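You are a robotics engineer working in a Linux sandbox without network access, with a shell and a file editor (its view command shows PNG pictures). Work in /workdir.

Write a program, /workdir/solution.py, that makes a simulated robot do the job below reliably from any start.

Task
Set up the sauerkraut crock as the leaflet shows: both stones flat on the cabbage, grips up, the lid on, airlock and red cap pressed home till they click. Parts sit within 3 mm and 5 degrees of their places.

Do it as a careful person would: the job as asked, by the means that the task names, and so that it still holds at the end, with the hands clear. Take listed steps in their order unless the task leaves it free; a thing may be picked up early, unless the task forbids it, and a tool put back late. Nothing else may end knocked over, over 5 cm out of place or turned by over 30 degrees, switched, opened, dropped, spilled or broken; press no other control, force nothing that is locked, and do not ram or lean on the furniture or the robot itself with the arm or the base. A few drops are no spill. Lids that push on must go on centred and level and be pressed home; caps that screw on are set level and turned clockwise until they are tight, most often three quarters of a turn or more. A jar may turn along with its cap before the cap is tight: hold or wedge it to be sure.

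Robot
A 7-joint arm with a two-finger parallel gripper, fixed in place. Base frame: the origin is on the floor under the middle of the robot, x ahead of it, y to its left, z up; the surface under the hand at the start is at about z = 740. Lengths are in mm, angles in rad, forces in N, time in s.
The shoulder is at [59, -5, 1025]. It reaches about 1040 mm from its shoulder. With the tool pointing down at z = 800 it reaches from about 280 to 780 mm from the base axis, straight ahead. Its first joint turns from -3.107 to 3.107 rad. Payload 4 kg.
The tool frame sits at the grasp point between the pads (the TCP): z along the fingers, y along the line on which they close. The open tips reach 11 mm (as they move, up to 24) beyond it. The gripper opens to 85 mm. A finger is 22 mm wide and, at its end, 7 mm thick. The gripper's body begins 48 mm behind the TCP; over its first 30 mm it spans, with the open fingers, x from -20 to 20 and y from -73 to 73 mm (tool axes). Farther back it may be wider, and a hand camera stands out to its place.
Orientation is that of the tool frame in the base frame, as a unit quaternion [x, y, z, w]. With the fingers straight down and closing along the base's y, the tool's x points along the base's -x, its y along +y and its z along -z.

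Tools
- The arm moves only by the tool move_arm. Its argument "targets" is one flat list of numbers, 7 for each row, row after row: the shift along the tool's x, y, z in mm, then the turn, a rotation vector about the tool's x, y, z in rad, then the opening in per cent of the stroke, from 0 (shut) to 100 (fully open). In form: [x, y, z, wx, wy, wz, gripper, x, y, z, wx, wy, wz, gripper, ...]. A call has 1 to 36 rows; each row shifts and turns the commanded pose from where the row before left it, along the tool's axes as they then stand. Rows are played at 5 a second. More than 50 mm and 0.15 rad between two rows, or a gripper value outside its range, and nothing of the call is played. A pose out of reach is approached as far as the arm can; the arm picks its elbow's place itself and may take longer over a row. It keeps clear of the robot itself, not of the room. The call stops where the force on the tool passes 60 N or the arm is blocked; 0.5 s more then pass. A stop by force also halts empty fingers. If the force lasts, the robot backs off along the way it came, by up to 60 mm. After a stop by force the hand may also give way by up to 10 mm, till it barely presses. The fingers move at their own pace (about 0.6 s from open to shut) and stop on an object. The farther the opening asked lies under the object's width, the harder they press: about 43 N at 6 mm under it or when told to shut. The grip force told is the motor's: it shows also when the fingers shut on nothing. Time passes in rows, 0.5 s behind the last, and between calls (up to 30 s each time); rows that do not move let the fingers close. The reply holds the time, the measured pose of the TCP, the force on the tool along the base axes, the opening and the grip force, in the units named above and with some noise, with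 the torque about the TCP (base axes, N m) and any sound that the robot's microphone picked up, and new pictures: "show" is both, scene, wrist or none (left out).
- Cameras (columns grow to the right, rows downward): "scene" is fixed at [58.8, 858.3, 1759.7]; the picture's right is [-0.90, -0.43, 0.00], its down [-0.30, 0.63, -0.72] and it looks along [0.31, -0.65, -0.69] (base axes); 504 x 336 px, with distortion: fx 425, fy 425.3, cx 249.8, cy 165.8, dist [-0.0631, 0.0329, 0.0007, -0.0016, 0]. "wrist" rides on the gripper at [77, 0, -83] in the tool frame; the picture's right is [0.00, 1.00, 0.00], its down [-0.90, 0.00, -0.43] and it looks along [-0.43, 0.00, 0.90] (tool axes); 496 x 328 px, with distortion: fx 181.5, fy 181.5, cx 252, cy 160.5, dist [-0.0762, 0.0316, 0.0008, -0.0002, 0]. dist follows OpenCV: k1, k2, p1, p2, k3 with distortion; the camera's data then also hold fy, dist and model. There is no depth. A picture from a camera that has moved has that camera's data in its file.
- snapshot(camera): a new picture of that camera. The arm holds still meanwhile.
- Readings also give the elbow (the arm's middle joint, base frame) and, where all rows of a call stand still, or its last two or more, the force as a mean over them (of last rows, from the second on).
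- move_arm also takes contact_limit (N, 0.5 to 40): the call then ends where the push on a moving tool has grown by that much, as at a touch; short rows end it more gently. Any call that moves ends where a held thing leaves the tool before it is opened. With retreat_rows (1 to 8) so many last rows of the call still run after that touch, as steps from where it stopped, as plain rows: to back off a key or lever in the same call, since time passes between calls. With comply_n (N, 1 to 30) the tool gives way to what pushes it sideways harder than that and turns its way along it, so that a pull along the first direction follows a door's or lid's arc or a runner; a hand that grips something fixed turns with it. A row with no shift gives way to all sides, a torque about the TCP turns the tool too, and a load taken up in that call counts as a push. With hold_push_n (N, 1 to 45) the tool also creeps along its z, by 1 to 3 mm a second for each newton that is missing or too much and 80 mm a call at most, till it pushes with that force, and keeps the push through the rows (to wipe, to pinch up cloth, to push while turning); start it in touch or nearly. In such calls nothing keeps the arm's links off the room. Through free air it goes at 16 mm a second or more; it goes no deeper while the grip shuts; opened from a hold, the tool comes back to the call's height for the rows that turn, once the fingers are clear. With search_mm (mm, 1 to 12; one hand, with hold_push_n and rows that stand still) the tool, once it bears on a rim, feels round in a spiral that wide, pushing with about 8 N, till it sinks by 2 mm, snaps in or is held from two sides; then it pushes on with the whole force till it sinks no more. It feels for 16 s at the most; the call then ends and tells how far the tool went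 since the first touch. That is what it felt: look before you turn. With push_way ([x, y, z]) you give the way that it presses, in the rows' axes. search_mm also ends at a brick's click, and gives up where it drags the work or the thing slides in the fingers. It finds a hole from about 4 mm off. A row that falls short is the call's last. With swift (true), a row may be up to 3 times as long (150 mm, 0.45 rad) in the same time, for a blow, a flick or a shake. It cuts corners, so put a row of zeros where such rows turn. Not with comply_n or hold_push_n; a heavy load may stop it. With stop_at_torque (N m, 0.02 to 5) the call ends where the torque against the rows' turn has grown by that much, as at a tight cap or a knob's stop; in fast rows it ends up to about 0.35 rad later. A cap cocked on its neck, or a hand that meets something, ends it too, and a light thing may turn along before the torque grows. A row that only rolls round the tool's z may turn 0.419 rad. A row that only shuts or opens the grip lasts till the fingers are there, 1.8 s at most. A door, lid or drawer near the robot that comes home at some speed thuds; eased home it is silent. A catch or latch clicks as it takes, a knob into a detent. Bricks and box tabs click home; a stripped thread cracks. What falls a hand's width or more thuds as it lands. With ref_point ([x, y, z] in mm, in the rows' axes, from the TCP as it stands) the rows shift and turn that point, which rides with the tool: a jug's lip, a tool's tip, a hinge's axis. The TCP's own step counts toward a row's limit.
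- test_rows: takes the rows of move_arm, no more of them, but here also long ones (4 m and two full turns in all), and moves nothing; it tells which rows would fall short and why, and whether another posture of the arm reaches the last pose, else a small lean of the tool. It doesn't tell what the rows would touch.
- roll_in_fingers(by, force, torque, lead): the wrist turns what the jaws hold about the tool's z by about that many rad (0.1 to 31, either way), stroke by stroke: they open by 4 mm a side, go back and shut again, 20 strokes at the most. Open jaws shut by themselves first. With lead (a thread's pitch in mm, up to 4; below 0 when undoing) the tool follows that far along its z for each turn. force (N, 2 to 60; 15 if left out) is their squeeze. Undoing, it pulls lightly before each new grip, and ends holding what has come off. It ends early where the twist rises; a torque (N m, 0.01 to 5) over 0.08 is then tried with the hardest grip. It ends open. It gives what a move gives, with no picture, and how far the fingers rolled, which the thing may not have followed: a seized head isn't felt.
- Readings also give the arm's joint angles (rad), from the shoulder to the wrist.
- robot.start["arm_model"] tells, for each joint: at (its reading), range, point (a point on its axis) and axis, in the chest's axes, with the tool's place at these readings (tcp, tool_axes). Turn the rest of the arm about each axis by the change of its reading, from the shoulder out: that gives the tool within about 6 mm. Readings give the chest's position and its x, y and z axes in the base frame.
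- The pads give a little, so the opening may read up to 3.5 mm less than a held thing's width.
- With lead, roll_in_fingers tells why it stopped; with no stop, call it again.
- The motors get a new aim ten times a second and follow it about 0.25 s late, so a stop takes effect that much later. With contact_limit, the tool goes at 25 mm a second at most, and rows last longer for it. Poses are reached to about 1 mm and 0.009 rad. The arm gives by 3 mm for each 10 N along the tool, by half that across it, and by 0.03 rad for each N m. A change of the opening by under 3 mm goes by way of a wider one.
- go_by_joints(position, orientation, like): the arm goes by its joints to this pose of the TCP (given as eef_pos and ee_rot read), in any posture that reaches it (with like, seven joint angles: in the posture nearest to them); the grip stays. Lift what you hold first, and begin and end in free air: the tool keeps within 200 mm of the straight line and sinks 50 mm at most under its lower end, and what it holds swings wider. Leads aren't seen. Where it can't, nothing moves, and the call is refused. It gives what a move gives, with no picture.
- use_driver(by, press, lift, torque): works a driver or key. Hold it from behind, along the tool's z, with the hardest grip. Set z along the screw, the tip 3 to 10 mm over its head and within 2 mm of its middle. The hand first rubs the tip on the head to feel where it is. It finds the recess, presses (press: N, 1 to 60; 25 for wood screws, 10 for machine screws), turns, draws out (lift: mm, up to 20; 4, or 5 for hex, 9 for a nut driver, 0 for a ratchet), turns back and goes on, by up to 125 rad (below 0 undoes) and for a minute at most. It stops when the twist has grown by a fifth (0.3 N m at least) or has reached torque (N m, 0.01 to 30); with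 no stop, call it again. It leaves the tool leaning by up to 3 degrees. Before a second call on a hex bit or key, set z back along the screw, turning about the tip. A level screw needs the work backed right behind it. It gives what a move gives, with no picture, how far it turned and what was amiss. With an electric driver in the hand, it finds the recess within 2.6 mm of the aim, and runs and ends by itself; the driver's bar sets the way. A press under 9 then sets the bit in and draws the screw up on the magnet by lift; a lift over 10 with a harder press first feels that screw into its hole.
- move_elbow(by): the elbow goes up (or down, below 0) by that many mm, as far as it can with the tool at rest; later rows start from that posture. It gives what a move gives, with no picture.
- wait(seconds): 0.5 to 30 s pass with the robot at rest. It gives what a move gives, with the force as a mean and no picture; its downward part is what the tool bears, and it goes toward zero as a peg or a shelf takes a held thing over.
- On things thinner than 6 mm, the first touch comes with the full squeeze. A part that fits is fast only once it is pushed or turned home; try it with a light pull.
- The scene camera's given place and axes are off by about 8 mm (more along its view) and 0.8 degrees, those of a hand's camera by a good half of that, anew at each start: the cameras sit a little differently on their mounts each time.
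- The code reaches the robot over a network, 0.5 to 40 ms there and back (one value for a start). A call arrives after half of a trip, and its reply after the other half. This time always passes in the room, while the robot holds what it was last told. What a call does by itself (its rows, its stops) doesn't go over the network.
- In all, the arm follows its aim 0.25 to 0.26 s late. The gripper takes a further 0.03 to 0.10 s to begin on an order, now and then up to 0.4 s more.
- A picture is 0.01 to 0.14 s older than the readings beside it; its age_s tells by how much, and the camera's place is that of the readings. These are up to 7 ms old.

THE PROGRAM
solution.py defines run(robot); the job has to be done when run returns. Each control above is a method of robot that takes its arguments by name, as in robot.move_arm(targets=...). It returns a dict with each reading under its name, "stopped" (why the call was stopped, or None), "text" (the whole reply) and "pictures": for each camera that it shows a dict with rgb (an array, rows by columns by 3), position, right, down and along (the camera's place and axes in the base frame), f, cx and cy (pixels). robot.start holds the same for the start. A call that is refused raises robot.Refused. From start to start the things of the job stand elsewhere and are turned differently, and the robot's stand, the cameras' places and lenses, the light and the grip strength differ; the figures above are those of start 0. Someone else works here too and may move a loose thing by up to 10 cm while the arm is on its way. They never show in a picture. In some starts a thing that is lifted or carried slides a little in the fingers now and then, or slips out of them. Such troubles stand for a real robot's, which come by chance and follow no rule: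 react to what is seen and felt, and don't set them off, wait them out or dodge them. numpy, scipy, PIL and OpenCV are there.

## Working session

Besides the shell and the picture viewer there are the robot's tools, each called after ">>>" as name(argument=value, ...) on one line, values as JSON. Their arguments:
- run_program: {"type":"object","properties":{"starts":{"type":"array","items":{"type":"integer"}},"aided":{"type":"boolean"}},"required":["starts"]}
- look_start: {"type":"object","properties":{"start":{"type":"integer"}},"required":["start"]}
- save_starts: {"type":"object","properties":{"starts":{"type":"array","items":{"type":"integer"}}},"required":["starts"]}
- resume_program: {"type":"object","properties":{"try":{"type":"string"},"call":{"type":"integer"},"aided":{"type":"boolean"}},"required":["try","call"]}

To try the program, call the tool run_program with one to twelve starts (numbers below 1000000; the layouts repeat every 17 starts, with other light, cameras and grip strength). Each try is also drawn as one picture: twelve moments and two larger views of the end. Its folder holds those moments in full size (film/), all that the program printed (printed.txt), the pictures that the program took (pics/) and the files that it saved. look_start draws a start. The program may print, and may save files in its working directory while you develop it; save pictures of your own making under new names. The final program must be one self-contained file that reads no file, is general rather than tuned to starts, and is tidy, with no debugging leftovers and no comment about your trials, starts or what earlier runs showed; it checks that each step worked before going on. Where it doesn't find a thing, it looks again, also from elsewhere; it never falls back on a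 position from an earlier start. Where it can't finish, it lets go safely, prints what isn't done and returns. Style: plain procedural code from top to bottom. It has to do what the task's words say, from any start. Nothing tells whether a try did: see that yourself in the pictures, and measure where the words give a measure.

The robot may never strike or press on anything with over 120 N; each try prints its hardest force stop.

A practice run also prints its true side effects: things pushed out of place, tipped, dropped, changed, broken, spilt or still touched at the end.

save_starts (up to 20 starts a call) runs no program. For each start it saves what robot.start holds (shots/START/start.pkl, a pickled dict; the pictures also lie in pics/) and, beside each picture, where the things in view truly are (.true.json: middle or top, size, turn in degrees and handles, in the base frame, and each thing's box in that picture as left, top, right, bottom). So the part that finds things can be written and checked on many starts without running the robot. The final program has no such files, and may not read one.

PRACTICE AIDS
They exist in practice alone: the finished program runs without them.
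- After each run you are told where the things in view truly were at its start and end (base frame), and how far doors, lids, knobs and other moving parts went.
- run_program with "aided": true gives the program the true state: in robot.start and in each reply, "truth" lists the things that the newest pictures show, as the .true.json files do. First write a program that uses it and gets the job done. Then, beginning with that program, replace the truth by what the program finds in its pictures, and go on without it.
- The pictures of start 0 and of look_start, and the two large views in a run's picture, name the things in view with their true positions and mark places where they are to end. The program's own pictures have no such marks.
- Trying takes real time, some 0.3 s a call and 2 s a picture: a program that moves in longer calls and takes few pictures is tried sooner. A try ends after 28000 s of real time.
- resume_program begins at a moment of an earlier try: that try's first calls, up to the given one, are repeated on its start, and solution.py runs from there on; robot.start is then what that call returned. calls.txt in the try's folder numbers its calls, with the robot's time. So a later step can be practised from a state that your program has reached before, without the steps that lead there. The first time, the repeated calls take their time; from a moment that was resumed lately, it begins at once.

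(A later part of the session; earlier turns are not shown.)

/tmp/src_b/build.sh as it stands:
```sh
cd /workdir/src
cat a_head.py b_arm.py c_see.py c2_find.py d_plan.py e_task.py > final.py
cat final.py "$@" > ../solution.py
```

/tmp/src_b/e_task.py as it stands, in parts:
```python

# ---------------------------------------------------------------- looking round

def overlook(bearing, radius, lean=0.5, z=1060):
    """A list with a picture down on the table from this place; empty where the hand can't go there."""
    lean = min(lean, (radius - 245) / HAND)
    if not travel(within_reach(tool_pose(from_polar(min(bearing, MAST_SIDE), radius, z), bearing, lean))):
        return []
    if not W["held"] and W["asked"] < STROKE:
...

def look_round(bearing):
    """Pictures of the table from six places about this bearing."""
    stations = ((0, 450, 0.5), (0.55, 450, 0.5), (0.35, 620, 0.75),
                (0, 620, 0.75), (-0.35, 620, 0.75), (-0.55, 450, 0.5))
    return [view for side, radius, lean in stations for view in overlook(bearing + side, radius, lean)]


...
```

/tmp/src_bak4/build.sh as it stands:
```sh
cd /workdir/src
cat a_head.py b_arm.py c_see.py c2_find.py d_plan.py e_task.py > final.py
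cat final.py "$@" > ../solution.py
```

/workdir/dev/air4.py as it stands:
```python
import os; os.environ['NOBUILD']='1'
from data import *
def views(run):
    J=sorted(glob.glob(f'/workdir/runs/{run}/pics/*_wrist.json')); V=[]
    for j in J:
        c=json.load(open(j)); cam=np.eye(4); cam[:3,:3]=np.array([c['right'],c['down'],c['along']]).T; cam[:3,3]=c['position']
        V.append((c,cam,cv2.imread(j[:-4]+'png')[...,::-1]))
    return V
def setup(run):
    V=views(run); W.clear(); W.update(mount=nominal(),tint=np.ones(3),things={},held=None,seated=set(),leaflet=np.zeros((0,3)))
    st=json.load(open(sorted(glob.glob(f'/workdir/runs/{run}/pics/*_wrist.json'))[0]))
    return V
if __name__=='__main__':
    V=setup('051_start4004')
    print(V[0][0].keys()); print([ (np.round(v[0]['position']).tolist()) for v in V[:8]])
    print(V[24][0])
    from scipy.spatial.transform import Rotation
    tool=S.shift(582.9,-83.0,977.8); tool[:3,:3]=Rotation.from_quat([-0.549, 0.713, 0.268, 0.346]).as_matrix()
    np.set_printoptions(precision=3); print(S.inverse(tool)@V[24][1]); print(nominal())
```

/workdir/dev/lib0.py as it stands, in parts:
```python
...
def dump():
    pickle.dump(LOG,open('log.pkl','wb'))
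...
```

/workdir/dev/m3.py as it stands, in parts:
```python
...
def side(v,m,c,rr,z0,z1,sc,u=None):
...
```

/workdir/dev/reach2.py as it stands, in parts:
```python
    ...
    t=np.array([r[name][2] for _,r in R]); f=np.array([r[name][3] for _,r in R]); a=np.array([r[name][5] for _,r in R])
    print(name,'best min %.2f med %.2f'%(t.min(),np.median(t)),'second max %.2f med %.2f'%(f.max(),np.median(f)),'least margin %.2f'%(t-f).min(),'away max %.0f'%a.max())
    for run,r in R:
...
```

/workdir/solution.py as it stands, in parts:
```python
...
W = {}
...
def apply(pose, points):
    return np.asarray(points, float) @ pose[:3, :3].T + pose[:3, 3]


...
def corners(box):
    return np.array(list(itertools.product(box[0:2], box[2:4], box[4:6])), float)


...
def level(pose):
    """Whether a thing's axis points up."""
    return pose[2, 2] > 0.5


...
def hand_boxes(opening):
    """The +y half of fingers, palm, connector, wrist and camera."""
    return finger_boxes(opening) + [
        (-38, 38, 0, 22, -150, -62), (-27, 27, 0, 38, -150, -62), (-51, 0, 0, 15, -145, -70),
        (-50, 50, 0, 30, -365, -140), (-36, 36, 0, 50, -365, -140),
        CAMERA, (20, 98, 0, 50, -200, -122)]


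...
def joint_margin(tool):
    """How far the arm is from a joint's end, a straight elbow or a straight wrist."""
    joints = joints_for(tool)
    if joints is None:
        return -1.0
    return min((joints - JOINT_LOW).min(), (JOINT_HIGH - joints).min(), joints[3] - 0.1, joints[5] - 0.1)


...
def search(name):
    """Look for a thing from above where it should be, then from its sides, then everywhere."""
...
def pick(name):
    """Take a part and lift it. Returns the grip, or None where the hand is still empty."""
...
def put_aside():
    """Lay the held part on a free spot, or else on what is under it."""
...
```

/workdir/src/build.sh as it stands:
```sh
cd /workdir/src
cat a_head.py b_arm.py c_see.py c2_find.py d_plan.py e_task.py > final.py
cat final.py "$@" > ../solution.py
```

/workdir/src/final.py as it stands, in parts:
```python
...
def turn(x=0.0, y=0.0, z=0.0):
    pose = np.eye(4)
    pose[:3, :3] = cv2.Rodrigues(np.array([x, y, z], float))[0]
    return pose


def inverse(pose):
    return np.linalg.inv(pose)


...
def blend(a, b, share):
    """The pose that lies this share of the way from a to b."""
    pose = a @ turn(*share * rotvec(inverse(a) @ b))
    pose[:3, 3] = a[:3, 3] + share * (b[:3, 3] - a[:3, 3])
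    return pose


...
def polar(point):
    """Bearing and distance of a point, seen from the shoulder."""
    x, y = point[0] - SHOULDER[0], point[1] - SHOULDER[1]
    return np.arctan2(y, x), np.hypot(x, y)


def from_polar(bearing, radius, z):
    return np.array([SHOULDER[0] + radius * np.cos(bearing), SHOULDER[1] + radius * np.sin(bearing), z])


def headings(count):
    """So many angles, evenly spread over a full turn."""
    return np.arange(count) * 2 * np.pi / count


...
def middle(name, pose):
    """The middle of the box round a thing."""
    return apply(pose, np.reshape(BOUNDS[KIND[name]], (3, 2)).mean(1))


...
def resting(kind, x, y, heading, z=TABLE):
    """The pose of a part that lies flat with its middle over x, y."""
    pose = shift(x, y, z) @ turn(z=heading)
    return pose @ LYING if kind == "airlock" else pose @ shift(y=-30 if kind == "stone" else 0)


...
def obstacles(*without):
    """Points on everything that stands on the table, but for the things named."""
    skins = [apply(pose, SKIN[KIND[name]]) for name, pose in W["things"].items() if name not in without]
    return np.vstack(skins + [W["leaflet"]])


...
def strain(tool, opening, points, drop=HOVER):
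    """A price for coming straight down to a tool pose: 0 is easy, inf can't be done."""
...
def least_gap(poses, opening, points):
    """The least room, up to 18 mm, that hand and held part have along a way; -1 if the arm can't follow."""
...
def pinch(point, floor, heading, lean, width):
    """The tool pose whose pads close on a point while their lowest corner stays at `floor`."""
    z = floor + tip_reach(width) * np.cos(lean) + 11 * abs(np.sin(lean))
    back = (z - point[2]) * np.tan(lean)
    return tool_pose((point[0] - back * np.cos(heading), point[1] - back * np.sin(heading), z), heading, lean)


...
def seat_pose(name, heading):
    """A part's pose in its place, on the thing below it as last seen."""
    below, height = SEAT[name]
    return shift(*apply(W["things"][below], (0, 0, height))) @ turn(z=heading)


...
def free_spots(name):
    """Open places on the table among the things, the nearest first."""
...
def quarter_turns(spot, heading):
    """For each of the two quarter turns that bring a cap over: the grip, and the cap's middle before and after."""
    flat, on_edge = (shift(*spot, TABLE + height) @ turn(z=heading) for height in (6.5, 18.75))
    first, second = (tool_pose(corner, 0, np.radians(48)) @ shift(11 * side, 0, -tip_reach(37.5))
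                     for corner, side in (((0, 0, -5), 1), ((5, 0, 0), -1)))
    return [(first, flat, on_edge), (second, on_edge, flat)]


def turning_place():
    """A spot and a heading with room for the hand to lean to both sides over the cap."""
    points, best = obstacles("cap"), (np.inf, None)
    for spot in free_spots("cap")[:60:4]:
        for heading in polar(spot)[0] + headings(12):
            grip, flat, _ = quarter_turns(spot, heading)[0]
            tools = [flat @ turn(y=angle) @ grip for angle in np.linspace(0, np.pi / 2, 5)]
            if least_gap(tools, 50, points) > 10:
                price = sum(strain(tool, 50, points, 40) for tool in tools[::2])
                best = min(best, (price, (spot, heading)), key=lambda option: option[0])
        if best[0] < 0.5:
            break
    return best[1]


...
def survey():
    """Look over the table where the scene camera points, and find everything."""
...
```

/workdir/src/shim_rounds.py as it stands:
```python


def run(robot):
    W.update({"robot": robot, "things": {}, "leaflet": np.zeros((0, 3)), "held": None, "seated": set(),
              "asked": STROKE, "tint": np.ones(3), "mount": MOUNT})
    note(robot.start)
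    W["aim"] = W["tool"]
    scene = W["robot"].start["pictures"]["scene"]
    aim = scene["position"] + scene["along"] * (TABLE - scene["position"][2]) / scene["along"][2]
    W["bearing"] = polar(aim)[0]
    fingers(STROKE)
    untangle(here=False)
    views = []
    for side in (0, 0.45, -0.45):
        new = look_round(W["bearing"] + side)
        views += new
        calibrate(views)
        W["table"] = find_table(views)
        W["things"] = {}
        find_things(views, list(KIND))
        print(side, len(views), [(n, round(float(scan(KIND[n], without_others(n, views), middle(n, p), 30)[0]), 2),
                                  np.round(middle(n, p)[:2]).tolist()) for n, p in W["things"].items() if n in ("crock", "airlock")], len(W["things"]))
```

>>> run_program(starts=[5015,6017,5006], aided=true)

```text
start 5015: the program ran to its end; ended at 146 s after 60 calls; force stops 0; side effects: none; picture: runs/056_start5015/film.png
truly, at the start (base frame, mm): stoneware crock middle [408.0, -87.0, 804.0], turned -78.0 degrees; weighting stone middle [527.0, 129.0, 758.0], turned -166.0 degrees; weighting stone middle [584.0, -80.0, 758.0], turned 14.0 degrees; crock lid middle [696.0, 79.0, 758.0], turned -97.0 degrees; airlock middle [507.0, 333.0, 756.0], turned 151.0 degrees; red airlock cap middle [715.0, -89.0, 746.0], turned 89.0 degrees; airlock holder middle [440.0, 295.0, 756.0], turned -87.0 degrees
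truly, at the end (base frame, mm): stoneware crock middle [408.0, -87.0, 804.0], turned -78.0 degrees; weighting stone middle [527.0, 129.0, 758.0], turned -166.0 degrees; weighting stone middle [584.0, -80.0, 758.0], turned 14.0 degrees; crock lid middle [696.0, 79.0, 758.0], turned -97.0 degrees; airlock middle [507.0, 333.0, 756.0], turned 151.0 degrees; red airlock cap middle [715.0, -89.0, 746.0], turned 89.0 degrees
0 6 [('crock', 0.26, [408.0, -86.0]), ('airlock', 0.36, [504.0, 334.0])] 7
0.45 12 [('crock', 0.25, [408.0, -85.0]), ('airlock', 0.36, [504.0, 334.0])] 7
-0.45 18 [('crock', 0.24, [408.0, -86.0]), ('airlock', 0.36, [504.0, 334.0])] 7

start 6017: the program ran to its end; ended at 148 s after 59 calls; force stops 0; side effects: none; picture: runs/056_start6017/film.png
truly, at the start (base frame, mm): stoneware crock middle [473.0, -172.0, 804.0], turned 72.0 degrees; weighting stone middle [664.0, -190.0, 758.0], turned -72.0 degrees; weighting stone middle [643.0, -419.0, 758.0], turned 132.0 degrees; crock lid middle [698.0, 55.0, 758.0], turned -93.0 degrees; airlock middle [664.0, 211.0, 756.0], turned -4.0 degrees; red airlock cap middle [815.0, -166.0, 746.0], turned 45.0 degrees
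truly, at the end (base frame, mm): stoneware crock middle [473.0, -172.0, 804.0], turned 72.0 degrees; weighting stone middle [664.0, -190.0, 758.0], turned -72.0 degrees; weighting stone middle [643.0, -419.0, 758.0], turned 132.0 degrees; crock lid middle [698.0, 55.0, 758.0], turned -93.0 degrees; airlock middle [664.0, 211.0, 756.0], turned -4.0 degrees; red airlock cap middle [815.0, -166.0, 746.0], turned 45.0 degrees
0 6 [('crock', 0.53, [474.0, -171.0]), ('airlock', 0.3, [666.0, 213.0])] 7
0.45 12 [('crock', 0.53, [474.0, -171.0]), ('airlock', 0.32, [665.0, 213.0])] 7
-0.45 18 [('crock', 0.54, [474.0, -171.0]), ('airlock', 0.31, [665.0, 213.0])] 7

start 5006: the program ran to its end; ended at 132 s after 46 calls; force stops 0; side effects: none; picture: runs/056_start5006/film.png
truly, at the start (base frame, mm): stoneware crock middle [538.0, 478.0, 804.0], turned -44.0 degrees; weighting stone middle [352.0, 426.0, 758.0], turned 132.0 degrees; weighting stone middle [675.0, 246.0, 758.0], turned 29.0 degrees; crock lid middle [494.0, 716.0, 758.0], turned -44.0 degrees; airlock middle [353.0, 637.0, 756.0], turned -144.0 degrees; red airlock cap middle [696.0, 519.0, 746.0], turned -110.0 degrees
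truly, at the end (base frame, mm): stoneware crock middle [538.0, 478.0, 804.0], turned -44.0 degrees; weighting stone middle [352.0, 426.0, 758.0], turned 132.0 degrees; weighting stone middle [675.0, 246.0, 758.0], turned 29.0 degrees; crock lid middle [494.0, 716.0, 758.0], turned -44.0 degrees; airlock middle [353.0, 637.0, 756.0], turned -144.0 degrees; red airlock cap middle [696.0, 519.0, 746.0], turned -110.0 degrees
0 6 [('crock', 0.52, [539.0, 481.0]), ('airlock', 0.32, [353.0, 643.0])] 7
0.45 12 [('crock', 0.53, [539.0, 481.0]), ('airlock', 0.33, [353.0, 643.0])] 7
-0.45 18 [('crock', 0.53, [540.0, 481.0]), ('airlock', 0.34, [353.0, 643.0])] 7
```

```bash
cd /workdir && sh src/build.sh && cmp solution.py /tmp/final_unaided_e.py && echo restored
```

```text
restored
```

```bash
cd /workdir && python - <<'EOF'
p='src/e_task.py'
s=open(p).read()
old='''def look_round(bearing):
    """Pictures of the table from six places about this bearing."""
    stations = ((0, 450, 0.5), (0.55, 450, 0.5), (0.35, 620, 0.75),
                (0, 620, 0.75), (-0.35, 620, 0.75), (-0.55, 450, 0.5))
    return [view for side, radius, lean in stations for view in overlook(bearing + side, radius, lean)]
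'''
new='''def look_round(aside, outward):
    """Pictures of the table from six places, all moved by this angle and this distance."""
    stations = ((0, 450, 0.5), (0.55, 450, 0.5), (0.35, 620, 0.75),
                (0, 620, 0.75), (-0.35, 620, 0.75), (-0.55, 450, 0.5))
    return [view for side, radius, lean in stations
            for view in overlook(W["bearing"] + aside + side, radius + outward, lean)]
'''
assert old in s; s=s.replace(old,new)
old='''    for side in (0, 0.45, -0.45):
        views += look_round(W["bearing"] + side)
'''
new='''    for aside, outward in ROUNDS:
        views += look_round(aside, outward)
'''
assert old in s; s=s.replace(old,new)
open('src/shim_rounds.py','w').write(open('src/shim_rounds.py').read()) if 0 else None
old='''    for side in (0, 0.45, -0.45):
        views = look_round(W["bearing"] + side)
'''
new='''    for aside, outward in ROUNDS:
        views = look_round(aside, outward)
'''
assert old in s; s=s.replace(old,new)
old='''# ---------------------------------------------------------------- looking round

'''
new='''# ---------------------------------------------------------------- looking round

# Where a thing isn't found, the hand looks again from nearer by, then from further out on either side.
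ROUNDS = ((0, 0), (0, -110), (0.45, 110), (-0.45, 110))


'''
assert old in s; s=s.replace(old,new)
open(p,'w').write(s)
p='src/shim_rounds.py'
s=open(p).read()
s=s.replace('for side in (0, 0.45, -0.45):','for side in ROUNDS:').replace('look_round(W["bearing"] + side)','look_round(*side)')
open(p,'w').write(s)
EOF
sh src/build.sh && cp solution.py /tmp/final_unaided_f.py && sh src/build.sh shim_rounds.py
```

```text
(no output)
```

>>> run_program(starts=[5015,6017,5006,5011], aided=true)

```text
start 5015: the program ran to its end; ended at 212 s after 88 calls; force stops 0; side effects: none; picture: runs/057_start5015/film.png
truly, at the start (base frame, mm): stoneware crock middle [408.0, -87.0, 804.0], turned -78.0 degrees; weighting stone middle [527.0, 129.0, 758.0], turned -166.0 degrees; weighting stone middle [584.0, -80.0, 758.0], turned 14.0 degrees; crock lid middle [696.0, 79.0, 758.0], turned -97.0 degrees; airlock middle [507.0, 333.0, 756.0], turned 151.0 degrees; red airlock cap middle [715.0, -89.0, 746.0], turned 89.0 degrees; airlock holder middle [440.0, 295.0, 756.0], turned -87.0 degrees
truly, at the end (base frame, mm): stoneware crock middle [408.0, -87.0, 804.0], turned -78.0 degrees; weighting stone middle [527.0, 129.0, 758.0], turned -166.0 degrees; weighting stone middle [584.0, -80.0, 758.0], turned 14.0 degrees; crock lid middle [696.0, 79.0, 758.0], turned -97.0 degrees; red airlock cap middle [715.0, -89.0, 746.0], turned 89.0 degrees
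(0, 0) 6 [('crock', 0.27, [407.0, -86.0]), ('airlock', 0.35, [504.0, 334.0])] 7
(0, -110) 12 [('crock', 0.53, [407.0, -86.0]), ('airlock', 0.37, [505.0, 334.0])] 7
(0.45, 110) 18 [('crock', 0.53, [407.0, -86.0]), ('airlock', 0.36, [505.0, 334.0])] 7
(-0.45, 110) 24 [('crock', 0.53, [407.0, -86.0]), ('airlock', 0.36, [505.0, 334.0])] 7

start 6017: the program ran to its end; ended at 208 s after 84 calls; force stops 0; side effects: none; picture: runs/057_start6017/film.png
truly, at the start (base frame, mm): stoneware crock middle [473.0, -172.0, 804.0], turned 72.0 degrees; weighting stone middle [664.0, -190.0, 758.0], turned -72.0 degrees; weighting stone middle [643.0, -419.0, 758.0], turned 132.0 degrees; crock lid middle [698.0, 55.0, 758.0], turned -93.0 degrees; airlock middle [664.0, 211.0, 756.0], turned -4.0 degrees; red airlock cap middle [815.0, -166.0, 746.0], turned 45.0 degrees
truly, at the end (base frame, mm): stoneware crock middle [473.0, -172.0, 804.0], turned 72.0 degrees; weighting stone middle [664.0, -190.0, 758.0], turned -72.0 degrees; weighting stone middle [643.0, -419.0, 758.0], turned 132.0 degrees; crock lid middle [698.0, 55.0, 758.0], turned -93.0 degrees; airlock middle [664.0, 211.0, 756.0], turned -4.0 degrees; red airlock cap middle [815.0, -166.0, 746.0], turned 45.0 degrees
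(0, 0) 6 [('crock', 0.53, [474.0, -171.0]), ('airlock', 0.31, [665.0, 212.0])] 7
(0, -110) 12 [('crock', 0.52, [474.0, -171.0]), ('airlock', 0.3, [666.0, 212.0])] 7
(0.45, 110) 18 [('crock', 0.51, [474.0, -171.0]), ('airlock', 0.32, [666.0, 212.0])] 7
(-0.45, 110) 24 [('crock', 0.5, [474.0, -171.0]), ('airlock', 0.32, [666.0, 213.0])] 7

start 5006: the program ran to its end; ended at 181 s after 65 calls; force stops 0; side effects: none; picture: runs/057_start5006/film.png
truly, at the start (base frame, mm): stoneware crock middle [538.0, 478.0, 804.0], turned -44.0 degrees; weighting stone middle [352.0, 426.0, 758.0], turned 132.0 degrees; weighting stone middle [675.0, 246.0, 758.0], turned 29.0 degrees; crock lid middle [494.0, 716.0, 758.0], turned -44.0 degrees; airlock middle [353.0, 637.0, 756.0], turned -144.0 degrees; red airlock cap middle [696.0, 519.0, 746.0], turned -110.0 degrees
truly, at the end (base frame, mm): stoneware crock middle [538.0, 478.0, 804.0], turned -44.0 degrees; weighting stone middle [352.0, 426.0, 758.0], turned 132.0 degrees; weighting stone middle [675.0, 246.0, 758.0], turned 29.0 degrees; crock lid middle [494.0, 716.0, 758.0], turned -44.0 degrees; airlock middle [353.0, 637.0, 756.0], turned -144.0 degrees; red airlock cap middle [696.0, 519.0, 746.0], turned -110.0 degrees
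(0, 0) 6 [('crock', 0.52, [540.0, 481.0]), ('airlock', 0.33, [353.0, 643.0])] 7
(0, -110) 12 [('crock', 0.52, [540.0, 481.0]), ('airlock', 0.33, [354.0, 644.0])] 7
(0.45, 110) 18 [('crock', 0.52, [539.0, 481.0]), ('airlock', 0.33, [354.0, 643.0])] 7
(-0.45, 110) 24 [('crock', 0.53, [540.0, 481.0]), ('airlock', 0.33, [354.0, 643.0])] 7

start 5011: the program ran to its end; ended at 145 s after 52 calls; force stops 0; side effects: none; picture: runs/057_start5011/film.png
truly, at the start (base frame, mm): stoneware crock middle [186.0, 613.0, 804.0], turned -174.0 degrees; weighting stone middle [80.0, 398.0, 758.0], turned 51.0 degrees; weighting stone middle [365.0, 495.0, 758.0], turned 162.0 degrees; crock lid middle [-66.0, 709.0, 758.0], turned -81.0 degrees; airlock middle [68.0, 540.0, 756.0], turned 1.0 degrees; red airlock cap middle [395.0, 746.0, 746.0], turned 6.0 degrees; airlock holder middle [-245.0, 600.0, 756.0], turned 0.0 degrees
truly, at the end (base frame, mm): stoneware crock middle [186.0, 613.0, 804.0], turned -174.0 degrees; weighting stone middle [80.0, 398.0, 758.0], turned 51.0 degrees; weighting stone middle [365.0, 495.0, 758.0], turned 162.0 degrees; crock lid middle [-66.0, 709.0, 758.0], turned -81.0 degrees; airlock middle [68.0, 540.0, 756.0], turned 1.0 degrees; red airlock cap middle [395.0, 746.0, 746.0], turned 6.0 degrees
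(0, 0) 6 [('crock', 0.58, [184.0, 613.0]), ('airlock', 0.52, [66.0, 540.0])] 7
(0, -110) 12 [('crock', 0.58, [184.0, 613.0]), ('airlock', 0.54, [66.0, 540.0])] 7
(0.45, 110) 18 [('crock', 0.59, [184.0, 613.0]), ('airlock', 0.54, [66.0, 540.0])] 7
(-0.45, 110) 24 [('crock', 0.59, [184.0, 613.0]), ('airlock', 0.54, [66.0, 540.0])] 7
```

```bash
cd /workdir && sh src/build.sh && cmp solution.py /tmp/final_unaided_f.py && echo restored
```

```text
restored
```

```bash
cd /workdir && cmp solution.py /tmp/final_unaided_f.py && echo same; awk 'length>120' solution.py | wc -l
```

```text
same
0
```

>>> run_program(starts=[7001,7002,7003,7004,7005,7006,7007,7008,7009,7010,7011,7012])

```text
start 7001: the program ran to its end; ended at 350 s after 171 calls; force stops 0; side effects: none; picture: runs/058_start7001/film.png
truly, at the start (base frame, mm): stoneware crock middle [625.0, -84.0, 804.0], turned 99.0 degrees; weighting stone middle [574.0, 115.0, 758.0], turned 2.0 degrees; weighting stone middle [493.0, -309.0, 758.0], turned 98.0 degrees; crock lid middle [743.0, 193.0, 758.0], turned -90.0 degrees; airlock middle [725.0, 364.0, 756.0], turned 97.0 degrees; red airlock cap middle [744.0, 70.0, 746.0], turned -109.0 degrees; airlock holder middle [615.0, 329.0, 756.0], turned -86.0 degrees
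truly, at the end (base frame, mm): stoneware crock middle [625.0, -84.0, 804.0], turned 99.0 degrees; crock lid middle [626.0, -83.0, 879.0], turned -123.0 degrees; airlock middle [626.0, -83.0, 917.0], turned -31.0 degrees; red airlock cap middle [626.0, -83.0, 956.0], turned -119.0 degrees; airlock holder middle [615.0, 329.0, 756.0], turned -86.0 degrees
The crock is set up.

start 7002: the program ran to its end; ended at 335 s after 157 calls; force stops 0; side effects: none; picture: runs/058_start7002/film.png
truly, at the start (base frame, mm): stoneware crock middle [521.0, 307.0, 804.0], turned -42.0 degrees; weighting stone middle [411.0, 509.0, 758.0], turned 131.0 degrees; weighting stone middle [701.0, 194.0, 758.0], turned -12.0 degrees; crock lid middle [557.0, 574.0, 758.0], turned -36.0 degrees; airlock middle [298.0, 463.0, 756.0], turned -62.0 degrees; red airlock cap middle [732.0, 328.0, 746.0], turned -153.0 degrees
truly, at the end (base frame, mm): stoneware crock middle [521.0, 307.0, 804.0], turned -42.0 degrees; crock lid middle [521.0, 307.0, 879.0], turned -50.0 degrees; airlock middle [521.0, 307.0, 917.0], turned -144.0 degrees; red airlock cap middle [521.0, 307.0, 956.0], turned -156.0 degrees
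The crock is set up.

start 7003: the program ran to its end; ended at 326 s after 153 calls; force stops 0; side effects: none; picture: runs/058_start7003/film.png
truly, at the start (base frame, mm): stoneware crock middle [473.0, -172.0, 804.0], turned 72.0 degrees; weighting stone middle [664.0, -190.0, 758.0], turned -72.0 degrees; weighting stone middle [643.0, -420.0, 758.0], turned 132.0 degrees; crock lid middle [698.0, 54.0, 758.0], turned -93.0 degrees; airlock middle [664.0, 211.0, 756.0], turned -4.0 degrees; red airlock cap middle [815.0, -166.0, 746.0], turned 45.0 degrees; airlock holder middle [600.0, 195.0, 756.0], turned -90.0 degrees
truly, at the end (base frame, mm): stoneware crock middle [473.0, -172.0, 804.0], turned 72.0 degrees; crock lid middle [473.0, -174.0, 879.0], turned -123.0 degrees; airlock middle [473.0, -174.0, 917.0], turned 158.0 degrees; red airlock cap middle [473.0, -174.0, 956.0], turned 15.0 degrees
The crock is set up.

start 7004: the program ran to its end; ended at 968 s after 501 calls; force stops 0; side effects: none; picture: runs/058_start7004/film.png
truly, at the start (base frame, mm): stoneware crock middle [408.0, -87.0, 804.0], turned -78.0 degrees; weighting stone middle [527.0, 129.0, 758.0], turned -166.0 degrees; weighting stone middle [584.0, -80.0, 758.0], turned 14.0 degrees; crock lid middle [696.0, 79.0, 758.0], turned -97.0 degrees; airlock middle [507.0, 333.0, 756.0], turned 151.0 degrees; red airlock cap middle [715.0, -89.0, 746.0], turned 89.0 degrees
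truly, at the end (base frame, mm): stoneware crock middle [408.0, -87.0, 804.0], turned -78.0 degrees; crock lid middle [407.0, -87.0, 879.0], turned -68.0 degrees; airlock middle [407.0, -87.0, 917.0], turned -26.0 degrees; red airlock cap middle [678.0, -121.0, 746.0], turned -75.0 degrees; leaflet middle [912.0, -25.0, 873.0], turned -87.0 degrees
Not in place: cap

start 7005: the program ran to its end; ended at 334 s after 163 calls; force stops 0; side effects: none; picture: runs/058_start7005/film.png
truly, at the start (base frame, mm): stoneware crock middle [626.0, -247.0, 804.0], turned -70.0 degrees; weighting stone middle [740.0, 200.0, 758.0], turned -76.0 degrees; weighting stone middle [624.0, -418.0, 758.0], turned -37.0 degrees; crock lid middle [602.0, -1.0, 758.0], turned -135.0 degrees; airlock middle [434.0, 17.0, 756.0], turned 124.0 degrees; red airlock cap middle [402.0, -220.0, 746.0], turned -87.0 degrees
truly, at the end (base frame, mm): stoneware crock middle [626.0, -247.0, 804.0], turned -70.0 degrees; crock lid middle [625.0, -246.0, 879.0], turned -166.0 degrees; airlock middle [625.0, -246.0, 917.0], turned -28.0 degrees; red airlock cap middle [625.0, -246.0, 956.0], turned -172.0 degrees; leaflet middle [857.0, -248.0, 873.0], turned -85.0 degrees
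The crock is set up.

start 7006: the program ran to its end; ended at 321 s after 157 calls; force stops 0; side effects: none; picture: runs/058_start7006/film.png
truly, at the start (base frame, mm): stoneware crock middle [703.0, -37.0, 804.0], turned 89.0 degrees; weighting stone middle [519.0, 150.0, 758.0], turned 43.0 degrees; weighting stone middle [718.0, -196.0, 758.0], turned 68.0 degrees; crock lid middle [735.0, 206.0, 758.0], turned -90.0 degrees; airlock middle [517.0, 386.0, 756.0], turned 27.0 degrees; red airlock cap middle [583.0, -87.0, 746.0], turned 25.0 degrees
truly, at the end (base frame, mm): stoneware crock middle [703.0, -37.0, 804.0], turned 89.0 degrees; crock lid middle [703.0, -36.0, 879.0], turned -108.0 degrees; airlock middle [703.0, -36.0, 917.0], turned 165.0 degrees; red airlock cap middle [703.0, -36.0, 956.0], turned -19.0 degrees
The crock is set up.

start 7007: the program ran to its end; ended at 354 s after 187 calls; force stops 0; side effects: none; picture: runs/058_start7007/film.png
truly, at the start (base frame, mm): stoneware crock middle [656.0, -176.0, 804.0], turned 5.0 degrees; weighting stone middle [488.0, -35.0, 758.0], turned 6.0 degrees; weighting stone middle [413.0, -288.0, 758.0], turned -158.0 degrees; crock lid middle [694.0, 41.0, 758.0], turned -104.0 degrees; airlock middle [532.0, 84.0, 756.0], turned -105.0 degrees; red airlock cap middle [730.0, -312.0, 746.0], turned 79.0 degrees; airlock holder middle [600.0, 195.0, 756.0], turned -90.0 degrees
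truly, at the end (base frame, mm): stoneware crock middle [656.0, -176.0, 804.0], turned 5.0 degrees; crock lid middle [656.0, -177.0, 879.0], turned -121.0 degrees; airlock middle [656.0, -177.0, 917.0], turned 28.0 degrees; red airlock cap middle [656.0, -177.0, 956.0], turned 79.0 degrees; airlock holder middle [600.0, 195.0, 756.0], turned -90.0 degrees
The crock is set up.

start 7008: the program ran to its end; ended at 309 s after 138 calls; force stops 0; side effects: none; picture: runs/058_start7008/film.png
truly, at the start (base frame, mm): stoneware crock middle [662.0, -17.0, 804.0], turned 83.0 degrees; weighting stone middle [408.0, 182.0, 758.0], turned 16.0 degrees; weighting stone middle [515.0, -207.0, 758.0], turned -97.0 degrees; crock lid middle [734.0, 319.0, 758.0], turned 92.0 degrees; airlock middle [562.0, 152.0, 756.0], turned -49.0 degrees; red airlock cap middle [466.0, -32.0, 746.0], turned -95.0 degrees; airlock holder middle [550.0, 345.0, 756.0], turned -90.0 degrees
truly, at the end (base frame, mm): stoneware crock middle [662.0, -17.0, 804.0], turned 83.0 degrees; crock lid middle [661.0, -19.0, 879.0], turned 63.0 degrees; airlock middle [661.0, -19.0, 917.0], turned 153.0 degrees; red airlock cap middle [661.0, -19.0, 956.0], turned 174.0 degrees; airlock holder middle [550.0, 345.0, 756.0], turned -90.0 degrees
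The crock is set up.

start 7009: the program ran to its end; ended at 370 s after 177 calls; force stops 0; side effects: none; picture: runs/058_start7009/film.png
truly, at the start (base frame, mm): stoneware crock middle [664.0, -126.0, 804.0], turned -6.0 degrees; weighting stone middle [457.0, 213.0, 758.0], turned -105.0 degrees; weighting stone middle [463.0, -259.0, 758.0], turned 115.0 degrees; crock lid middle [668.0, 69.0, 758.0], turned -1.0 degrees; airlock middle [776.0, 217.0, 756.0], turned -142.0 degrees; red airlock cap middle [800.0, -117.0, 746.0], turned 145.0 degrees
truly, at the end (base frame, mm): stoneware crock middle [664.0, -126.0, 804.0], turned -6.0 degrees; crock lid middle [664.0, -125.0, 879.0], turned -16.0 degrees; airlock middle [664.0, -125.0, 917.0], turned -90.0 degrees; red airlock cap middle [664.0, -125.0, 956.0], turned 151.0 degrees
The crock is set up.

start 7010: the program ran to its end; ended at 526 s after 269 calls; force stops 0; side effects: none; picture: runs/058_start7010/film.png
truly, at the start (base frame, mm): stoneware crock middle [664.0, -145.0, 804.0], turned 158.0 degrees; weighting stone middle [435.0, -42.0, 758.0], turned -164.0 degrees; weighting stone middle [743.0, -357.0, 758.0], turned 66.0 degrees; crock lid middle [701.0, 89.0, 758.0], turned -86.0 degrees; airlock middle [527.0, 206.0, 756.0], turned 131.0 degrees; red airlock cap middle [472.0, -296.0, 746.0], turned -1.0 degrees; airlock holder middle [565.0, 144.0, 756.0], turned -93.0 degrees
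truly, at the end (base frame, mm): stoneware crock middle [664.0, -145.0, 804.0], turned 158.0 degrees; crock lid middle [664.0, -143.0, 879.0], turned -116.0 degrees; airlock middle [664.0, -143.0, 917.0], turned -19.0 degrees; red airlock cap middle [664.0, -143.0, 956.0], turned -20.0 degrees; airlock holder middle [565.0, 144.0, 756.0], turned -93.0 degrees
The crock is set up.

start 7011: the program ran to its end; ended at 463 s after 216 calls; force stops 0; side effects: none; picture: runs/058_start7011/film.png
truly, at the start (base frame, mm): stoneware crock middle [708.0, -128.0, 804.0], turned -119.0 degrees; weighting stone middle [458.0, -43.0, 758.0], turned 47.0 degrees; weighting stone middle [524.0, -242.0, 758.0], turned 129.0 degrees; crock lid middle [525.0, 134.0, 758.0], turned -18.0 degrees; airlock middle [797.0, 192.0, 756.0], turned 113.0 degrees; red airlock cap middle [769.0, -323.0, 746.0], turned 55.0 degrees
truly, at the end (base frame, mm): stoneware crock middle [708.0, -128.0, 804.0], turned -119.0 degrees; crock lid middle [708.0, -127.0, 879.0], turned -87.0 degrees; airlock middle [708.0, -127.0, 917.0], turned 115.0 degrees; red airlock cap middle [708.0, -127.0, 956.0], turned 64.0 degrees; airlock holder middle [687.0, 164.0, 756.0], turned -56.0 degrees
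The crock is set up.

start 7012: the program ran to its end; ended at 346 s after 172 calls; force stops 0; side effects: none; picture: runs/058_start7012/film.png
truly, at the start (base frame, mm): stoneware crock middle [538.0, 478.0, 804.0], turned -44.0 degrees; weighting stone middle [352.0, 426.0, 758.0], turned 132.0 degrees; weighting stone middle [675.0, 246.0, 758.0], turned 29.0 degrees; crock lid middle [494.0, 716.0, 758.0], turned -44.0 degrees; airlock middle [353.0, 637.0, 756.0], turned -144.0 degrees; red airlock cap middle [696.0, 519.0, 746.0], turned -110.0 degrees; airlock holder middle [315.0, 603.0, 756.0], turned -54.0 degrees
truly, at the end (base frame, mm): stoneware crock middle [538.0, 478.0, 804.0], turned -44.0 degrees; crock lid middle [539.0, 477.0, 879.0], turned -31.0 degrees; airlock middle [539.0, 477.0, 917.0], turned 35.0 degrees; red airlock cap middle [539.0, 477.0, 956.0], turned -110.0 degrees; airlock holder middle [314.0, 603.0, 756.0], turned -54.0 degrees
The crock is set up.
```

```bash
cd /workdir && NOBUILD=1 python dev/openpic.py 058 | grep -E '^(7004|7007|7010|7011)' | cut -c1-900; ls runs/058_start7004/pics/*wrist.png | wc -l
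```

```text
7004 open k 19 call~ 98 | 7_937 8_869 9C1027 10C1050 11_937 12_868 13_1058 14_938 15_868 16C1025 17C1050 18C1050 19C1050 20_944 21_875 22C1055 23C1078 24_918 25_849 26_893 27_1088 28_950 29_880 30S986 31C1141 32_935 33_863 34_1148 35_1167 36_1172 37_942 38_872 39_916 40_1149 41_1170 42_1170 43_933 44_862 45_906 46_1150 47_1169 48_1171 49_931 50_862 51_907 52_1149 53_1170 54_1168 55_932 56_863 57_908 58_1150 59_1168 60_1170 61_932 62_863 63_909 64_1150 65_1171 66_1170 67_931 68_862 69_907 70_1149 71_1171 72_1170 73_932 74_862 75_907 76_1150 77_1170 78_1171 79_932 80_861 81_906 82_1147 83_1170 84_1169 85_933 86_862 87_906 88_1149 89_1169 90_1168 91_932 92_861 93_905 94_1149 95_1169 96_1169 97_932 98_861 99_906 100_1149 101_1170 102_1170 103_933 104_862 105_906 106_1149 107_1168 108_1170 109_932 110_863 111_909 112_1169
7007 open k 19 call~ 112 | 7_937 8_867 9C1028 10C1058 11C1016 12C1027 13C1057 14_936 15_869 16C1030 17C1058 18C1058 19C1058 20_951 21_882 22C1063 23C1088 24_918 25_950 26_880 27S970 28C1151 29_932 30_863 31C1108 32C1153 33_1169
7010 open k 29 call~ 126 | 7_936 8_869 9C1029 10C1060 11_1171 12_1170 13C1018 14C1059 15_1169 16_1171 17C1014 18C1024 19C1058 20_952 21_881 22_951 23_937 24_937 25_867 26C1023 27C1059 28C1058 29C1058 30_953 31_880 32C1061 33C1087 34_917 35_848 36_892 37_894 38_893 39_894 40_892 41_1088 42_919 43_850 44_896 45_1087 46_950 47_878 48S983 49C1150 50_927 51_857 52C1101 53C1094 54C1152 55_1169
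7011 open k 16 call~ 68 | 7_937 8_865 9C1026 10C1056 11_938 12_866 13C1023 14C1055 15C1055 16C1056 17_944 18_874 19C1055 20C1086 21_936 22_866 23_1086 24_938 25_867 26_910 27_1085 28_948 29_878 30_1086 31_946 32_878 33S986 34_1085 35_947 36_877 37S984 38C1146 39_938 40_868 41C1115 42C1151 43_1170
113
```

```bash
cd /workdir && python - <<'EOF'
import cv2,numpy as np,glob
J=sorted(glob.glob('/workdir/runs/058_start7004/pics/*_wrist.png'))
T=[]
for k in (33,37,38,39,43,44,45,49,50,51,56,62):
    im=cv2.imread(J[k])[110:270,172:332]; t=cv2.resize(im,(200,200),interpolation=cv2.INTER_CUBIC); cv2.putText(t,'k%d'%k,(3,14),0,0.5,(255,0,0),1); T.append(t)
cv2.imwrite('/workdir/viz/z.png',np.vstack([np.hstack(T[:6]),np.hstack(T[6:])]))
print([J[k][-13:-10] for k in range(32,52)])
EOF
```

```text
['199', '203', '212', '216', '219', '223', '227', '232', '242', '244', '248', '252', '256', '262', '270', '273', '276', '279', '282', '287']
```

View /workdir/viz/z.png

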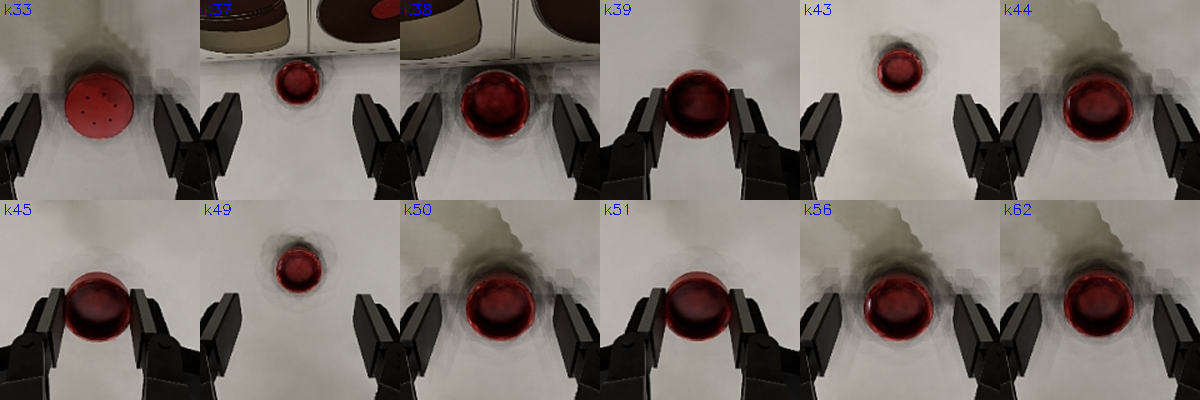

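```bash
cd /workdir && cp src/final.py /tmp/final.py && cd dev && cat > turnp.py <<'EOF'
from air5 import *
from scipy.spatial import ConvexHull
def state(run):
    V=survey(run)
    W['work area']=ConvexHull([S.middle(n,p)[:2] for n,p in W['things'].items()],qhull_options='QJ').equations
    for n in S.SEAT:
        if n!='cap': W['things'][n]=S.seat_pose(n,np.pi*(n=='second stone'))
    return {k:W[k] for k in ('things','work area','table','leaflet','bearing')}
def hold(xy):
    W['things']['cap']=S.resting('cap',*xy,0); W['held']='cap'; W['width']=37.5
    W['in hand']=S.inverse(S.pinch((0,0,7.5),2,0,0.19,37.5))
if __name__=='__main__':
    state('058_start7004'); hold((678,-121))
    print('place',S.turning_place()); pts=S.obstacles('cap'); sp=S.free_spots('cap'); print(len(sp),'spots; leaflet x',W['leaflet'][:,0].min(),W['leaflet'][:,1].min(),W['leaflet'][:,1].max())
    for i,spot in list(enumerate(sp))[::5]:
        G=[];P=[]
        for h in S.polar(spot)[0]+S.headings(12):
            grip,flat,_=S.quarter_turns(spot,h)[0]; tools=[flat@S.turn(y=a)@grip for a in np.linspace(0,np.pi/2,5)]
            G.append(S.least_gap(tools,50,pts)); P.append(sum(S.strain(t,50,pts,40) for t in tools[::2]))
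        print(i,spot,round(S.polar(spot)[1]),'gap',np.round(G).astype(int).tolist(),'price',np.round(P,1).tolist())
EOF
python turnp.py
```

```text
place None
93 spots; leaflet x 786.6043112956664 -238.6405065002898 228.48701511412673
0 [ 678. -121.] 630 gap [-1, -1, -1, 18, -1, -1, -1, -1, -1, 18, -1, -1] price [inf, inf, inf, inf, inf, inf, inf, inf, inf, inf, inf, inf]
5 [678. -61.] 621 gap [-1, -1, -1, 18, -1, -1, -1, -1, -1, 18, -1, -1] price [inf, inf, inf, inf, inf, inf, inf, inf, inf, inf, inf, inf]
10 [678. -31.] 619 gap [-1, -1, -1, 18, -1, -1, -1, -1, -1, 18, -1, -1] price [inf, inf, inf, inf, inf, inf, inf, inf, inf, inf, inf, inf]
15 [678.  -1.] 618 gap [-1, -1, -1, 18, -1, -1, -1, -1, -1, 18, -1, -1] price [inf, inf, inf, inf, inf, inf, inf, inf, inf, inf, inf, inf]
20 [558. -31.] 499 gap [-1, -1, 0, 3, 16, -1, -1, -1, 0, 3, 16, -1] price [inf, inf, inf, inf, inf, inf, inf, inf, inf, inf, inf, inf]
25 [558. -91.] 506 gap [-1, -1, 0, 5, 0, -1, -1, -1, 0, 5, 0, -1] price [inf, inf, inf, inf, inf, inf, inf, inf, inf, inf, inf, inf]
30 [648.  59.] 591 gap [-1, -1, 18, 18, -1, -1, -1, -1, -1, 18, 18, -1] price [inf, inf, inf, inf, inf, inf, inf, inf, inf, inf, inf, inf]
35 [528.  29.] 469 gap [-1, -1, -1, 0, -1, -1, -1, -1, -1, 0, -1, -1] price [inf, inf, inf, inf, inf, inf, inf, inf, inf, inf, inf, inf]
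40 [528.  59.] 472 gap [-1, -1, -1, 4, 18, -1, -1, -1, 0, 3, -1, -1] price [inf, inf, inf, inf, inf, inf, inf, inf, inf, inf, inf, inf]
45 [618. 119.] 571 gap [-1, -1, 18, 18, 18, -1, -1, -1, 17, 18, 18, -1] price [inf, inf, inf, inf, inf, inf, inf, inf, inf, inf, inf, inf]
50 [678. 149.] 636 gap [-1, -1, -1, 18, -1, -1, -1, -1, -1, 18, -1, -1] price [inf, inf, inf, inf, inf, inf, inf, inf, inf, inf, inf, inf]
55 [588. 149.] 549 gap [-1, -1, 18, 18, 0, -1, -1, -1, 5, 18, 18, -1] price [inf, inf, inf, inf, inf, inf, inf, inf, inf, inf, inf, inf]
60 [618. 179.] 586 gap [-1, -1, 18, 18, -1, -1, -1, -1, -1, 18, 18, -1] price [inf, inf, inf, inf, inf, inf, inf, inf, inf, inf, inf, inf]
65 [498. 149.] 463 gap [-1, -1, -1, 0, -1, -1, -1, -1, -1, 14, -1, -1] price [inf, inf, inf, inf, inf, inf, inf, inf, inf, inf, inf, inf]
70 [468. 149.] 434 gap [-1, -1, -1, 0, -1, -1, -1, -1, -1, 10, -1, -1] price [inf, inf, inf, inf, inf, inf, inf, inf, inf, inf, inf, inf]
75 [618. 239.] 607 gap [-1, -1, -1, 18, -1, -1, -1, -1, -1, 18, -1, -1] price [inf, inf, inf, inf, inf, inf, inf, inf, inf, inf, inf, inf]
80 [528. 209.] 513 gap [-1, -1, 1, 0, 0, -1, -1, -1, 10, 2, 1, -1] price [inf, inf, inf, inf, inf, inf, inf, inf, inf, inf, inf, inf]
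85 [558. 329.] 597 gap [-1, -1, -1, 10, -1, -1, -1, -1, -1, 13, -1, -1] price [inf, inf, inf, inf, inf, inf, inf, inf, inf, inf, inf, inf]
90 [528. 269.] 540 gap [-1, -1, 0, 0, 0, -1, -1, -1, 2, 0, 0, -1] price [inf, inf, inf, inf, inf, inf, inf, inf, inf, inf, inf, inf]
```

```bash
cd /workdir && grep -l "def turning_place" runs/*/solution.py | sed 's/_start.*//' | uniq | tr '\n' ' '; echo; grep -l "corners(CAMERA))\[:, 2\].min()" runs/*/solution.py | sed 's/_start.*//' | uniq | tr '\n' ' '; echo; cd dev; python - <<'EOF'
from turnp import *
W.update(things={},held=None)
spot=np.array([618.,119]); h=S.polar(spot)[0]+np.pi/2
(g1,flat,edge),(g2,_,_)=S.quarter_turns(spot,h)
def rep(n,t): print(n,'tcp z %.1f'%t[2,3],'zz %.2f'%t[2,2],'camera z %.1f'%S.apply(t,S.corners(S.CAMERA))[:,2].min(),'hand z %.1f'%min(S.apply(t,S.corners(b))[:,2].min() for b in S.hand_boxes(49)),'margin %.2f'%S.joint_margin(t))
for a in (0,np.pi/4,np.pi/2): rep('as checked %.2f'%a,flat@S.turn(y=a)@g1)
rep('1 start',flat@g1); rep('1 end',edge@S.turn(y=np.pi/2)@g1); rep('2 start',edge@g2); rep('2 end',flat@S.turn(y=np.pi/2)@g2)
EOF
```

```text
runs/020 runs/021 runs/022 runs/023 runs/025 runs/026 runs/027 runs/028 runs/029 runs/030 runs/031 runs/032 runs/045 runs/049 runs/051 runs/053 runs/054 runs/056 runs/057 runs/058 
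runs/030 runs/031 runs/032 runs/045 runs/049 runs/051 runs/053 runs/054 runs/056 runs/057 runs/058 
as checked 0.00 tcp z 764.4 zz -0.67 camera z 827.4 hand z 742.6 margin 0.68
as checked 0.79 tcp z 765.5 zz -1.00 camera z 838.5 hand z 744.6 margin 0.76
as checked 1.57 tcp z 755.5 zz -0.74 camera z 738.1 hand z 733.0 margin 0.80
1 start tcp z 764.4 zz -0.67 camera z 827.4 hand z 742.6 margin 0.68
1 end tcp z 767.8 zz -0.74 camera z 750.3 hand z 745.3 margin 0.79
2 start tcp z 765.3 zz -0.67 camera z 828.4 hand z 743.5 margin 0.68
2 end tcp z 765.2 zz -0.74 camera z 747.8 hand z 742.8 margin 0.81
```

```bash
cd /workdir && python - <<'EOF'
p='src/d_plan.py'
s=open(p).read()
old='''    for spot in free_spots("cap")[:60:4]:
        for heading in polar(spot)[0] + headings(12):
            grip, flat, _ = quarter_turns(spot, heading)[0]
            tools = [flat @ turn(y=angle) @ grip for angle in np.linspace(0, np.pi / 2, 5)]
'''
new='''    for spot in free_spots("cap")[::3]:
        for heading in polar(spot)[0] + headings(12):
            grip, flat, on_edge = quarter_turns(spot, heading)[0]
            tools = [blend(flat, on_edge @ turn(y=np.pi / 2), share) @ grip for share in np.linspace(0, 1, 5)]
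'''
assert old in s; open(p,'w').write(s.replace(old,new))
EOF
sh src/build.sh && cp src/final.py /tmp/final.py && cd dev && cat > turnq.py <<'EOF'
from turnp import *
from multiprocessing import Pool
import time
RUNS=[f'053_start{s}' for s in range(5000,5012)]+[f'054_start{s}' for s in range(5012,5017)]
def one(run):
    cv2.setNumThreads(1); st=state(run); c=W['things']['crock'][:3,3]; out=[]
    b,r=S.polar(c)
    for xy in (W['things']['cap'][:2,3],S.from_polar(b,r+130,0)[:2],S.from_polar(b+0.4,r,0)[:2],S.from_polar(b-0.4,r,0)[:2]):
        hold(xy); t=time.time(); p=S.turning_place()
        if p is None: out.append(None); continue
        g,f,e=S.quarter_turns(*p)[0]; pts=S.obstacles('cap')
        out.append((round(float(np.linalg.norm(p[0]-xy))),round(float(sum(S.strain(S.blend(f,e@S.turn(y=np.pi/2),k)@g,50,pts,40) for k in (0,.5,1))),1),round(time.time()-t)))
    return run,st,out
if __name__=='__main__':
    R=Pool(2).map(one,RUNS,1); pickle.dump({r:s for r,s,_ in R},open('/tmp/states.pkl','wb'))
    for r,_,o in R: print(r[-4:],o)
EOF
OMP_NUM_THREADS=1 OPENBLAS_NUM_THREADS=1 python turnq.py
```

```text
5000 [(30, 0.5, 0), (335, 0.2, 1), (153, 0.0, 1), (228, 0.4, 0)]
5001 [(247, 0.5, 0), (285, 0.1, 1), (162, 0.2, 1), (127, 0.4, 0)]
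5002 [(30, 0.5, 0), (285, 0.2, 0), (127, 0.3, 1), (108, 0.4, 0)]
5003 [(301, 0.3, 1), (300, 0.2, 1), (108, 0.0, 1), (162, 0.4, 1)]
5004 [(30, 0.4, 0), (283, 0.4, 1), (376, 0.3, 2), (127, 0.4, 1)]
5005 [(283, 0.0, 0), (331, 0.1, 1), (182, 0.0, 1), (170, 0.0, 0)]
5006 [(309, 0.0, 1), (297, 0.0, 1), (212, 0.0, 0), (390, 0.0, 1)]
5007 [(400, 0.2, 1), (342, 0.1, 2), (95, 0.0, 1), (451, 0.7, 1)]
5008 [(335, 0.2, 2), (342, 0.5, 2), (60, 0.0, 1), (408, 0.2, 1)]
5009 [(247, 0.4, 1), (300, 0.2, 0), (95, 0.3, 1), (446, 0.2, 0)]
5010 [(330, 0.4, 0), (283, 0.3, 1), (162, 0.1, 1), (417, 0.1, 1)]
5011 [(313, 0.7, 2), (330, 0.9, 2), (350, 0.6, 2), (190, 0.7, 2)]
5012 [(525, 0.0, 2), (295, 0.1, 1), (474, 0.6, 2), (85, 0.3, 1)]
5013 [(390, 1.5, 1), (342, 0.8, 1), (0, 1.0, 1), (467, 0.3, 1)]
5014 [(150, 0.0, 0), (30, 0.0, 0), (124, 0.0, 1), (212, 0.0, 0)]
5015 [(30, 0.0, 0), (30, 0.0, 0), (108, 0.4, 0), (228, 0.0, 0)]
5016 [(67, 0.2, 0), (277, 0.3, 0), (124, 0.5, 1), (153, 0.4, 0)]
```

```bash
cd /workdir && cp solution.py /tmp/final_unaided_g.py && cat > src/shim_flip.py <<'EOF'


_set_in_place, _turn_cap_over = set_in_place, turn_cap_over


def turn_cap_over():
    _turn_cap_over()
    print("turn-over; held", W["held"], end=" | ")


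def set_in_place(name):
    if name == "cap":
        for _ in range(3):
            if pick("cap"):
                turn_cap_over()
                if W["held"]:
                    put_aside()
            search("cap")
            print("spoiled: upside down", W["cap upside down"], "level", level(W["things"]["cap"]), end=" | ")
            if W["cap upside down"]:
                break
    return _set_in_place(name)
EOF
sh src/build.sh shim_flip.py
```

```text
(no output)
```

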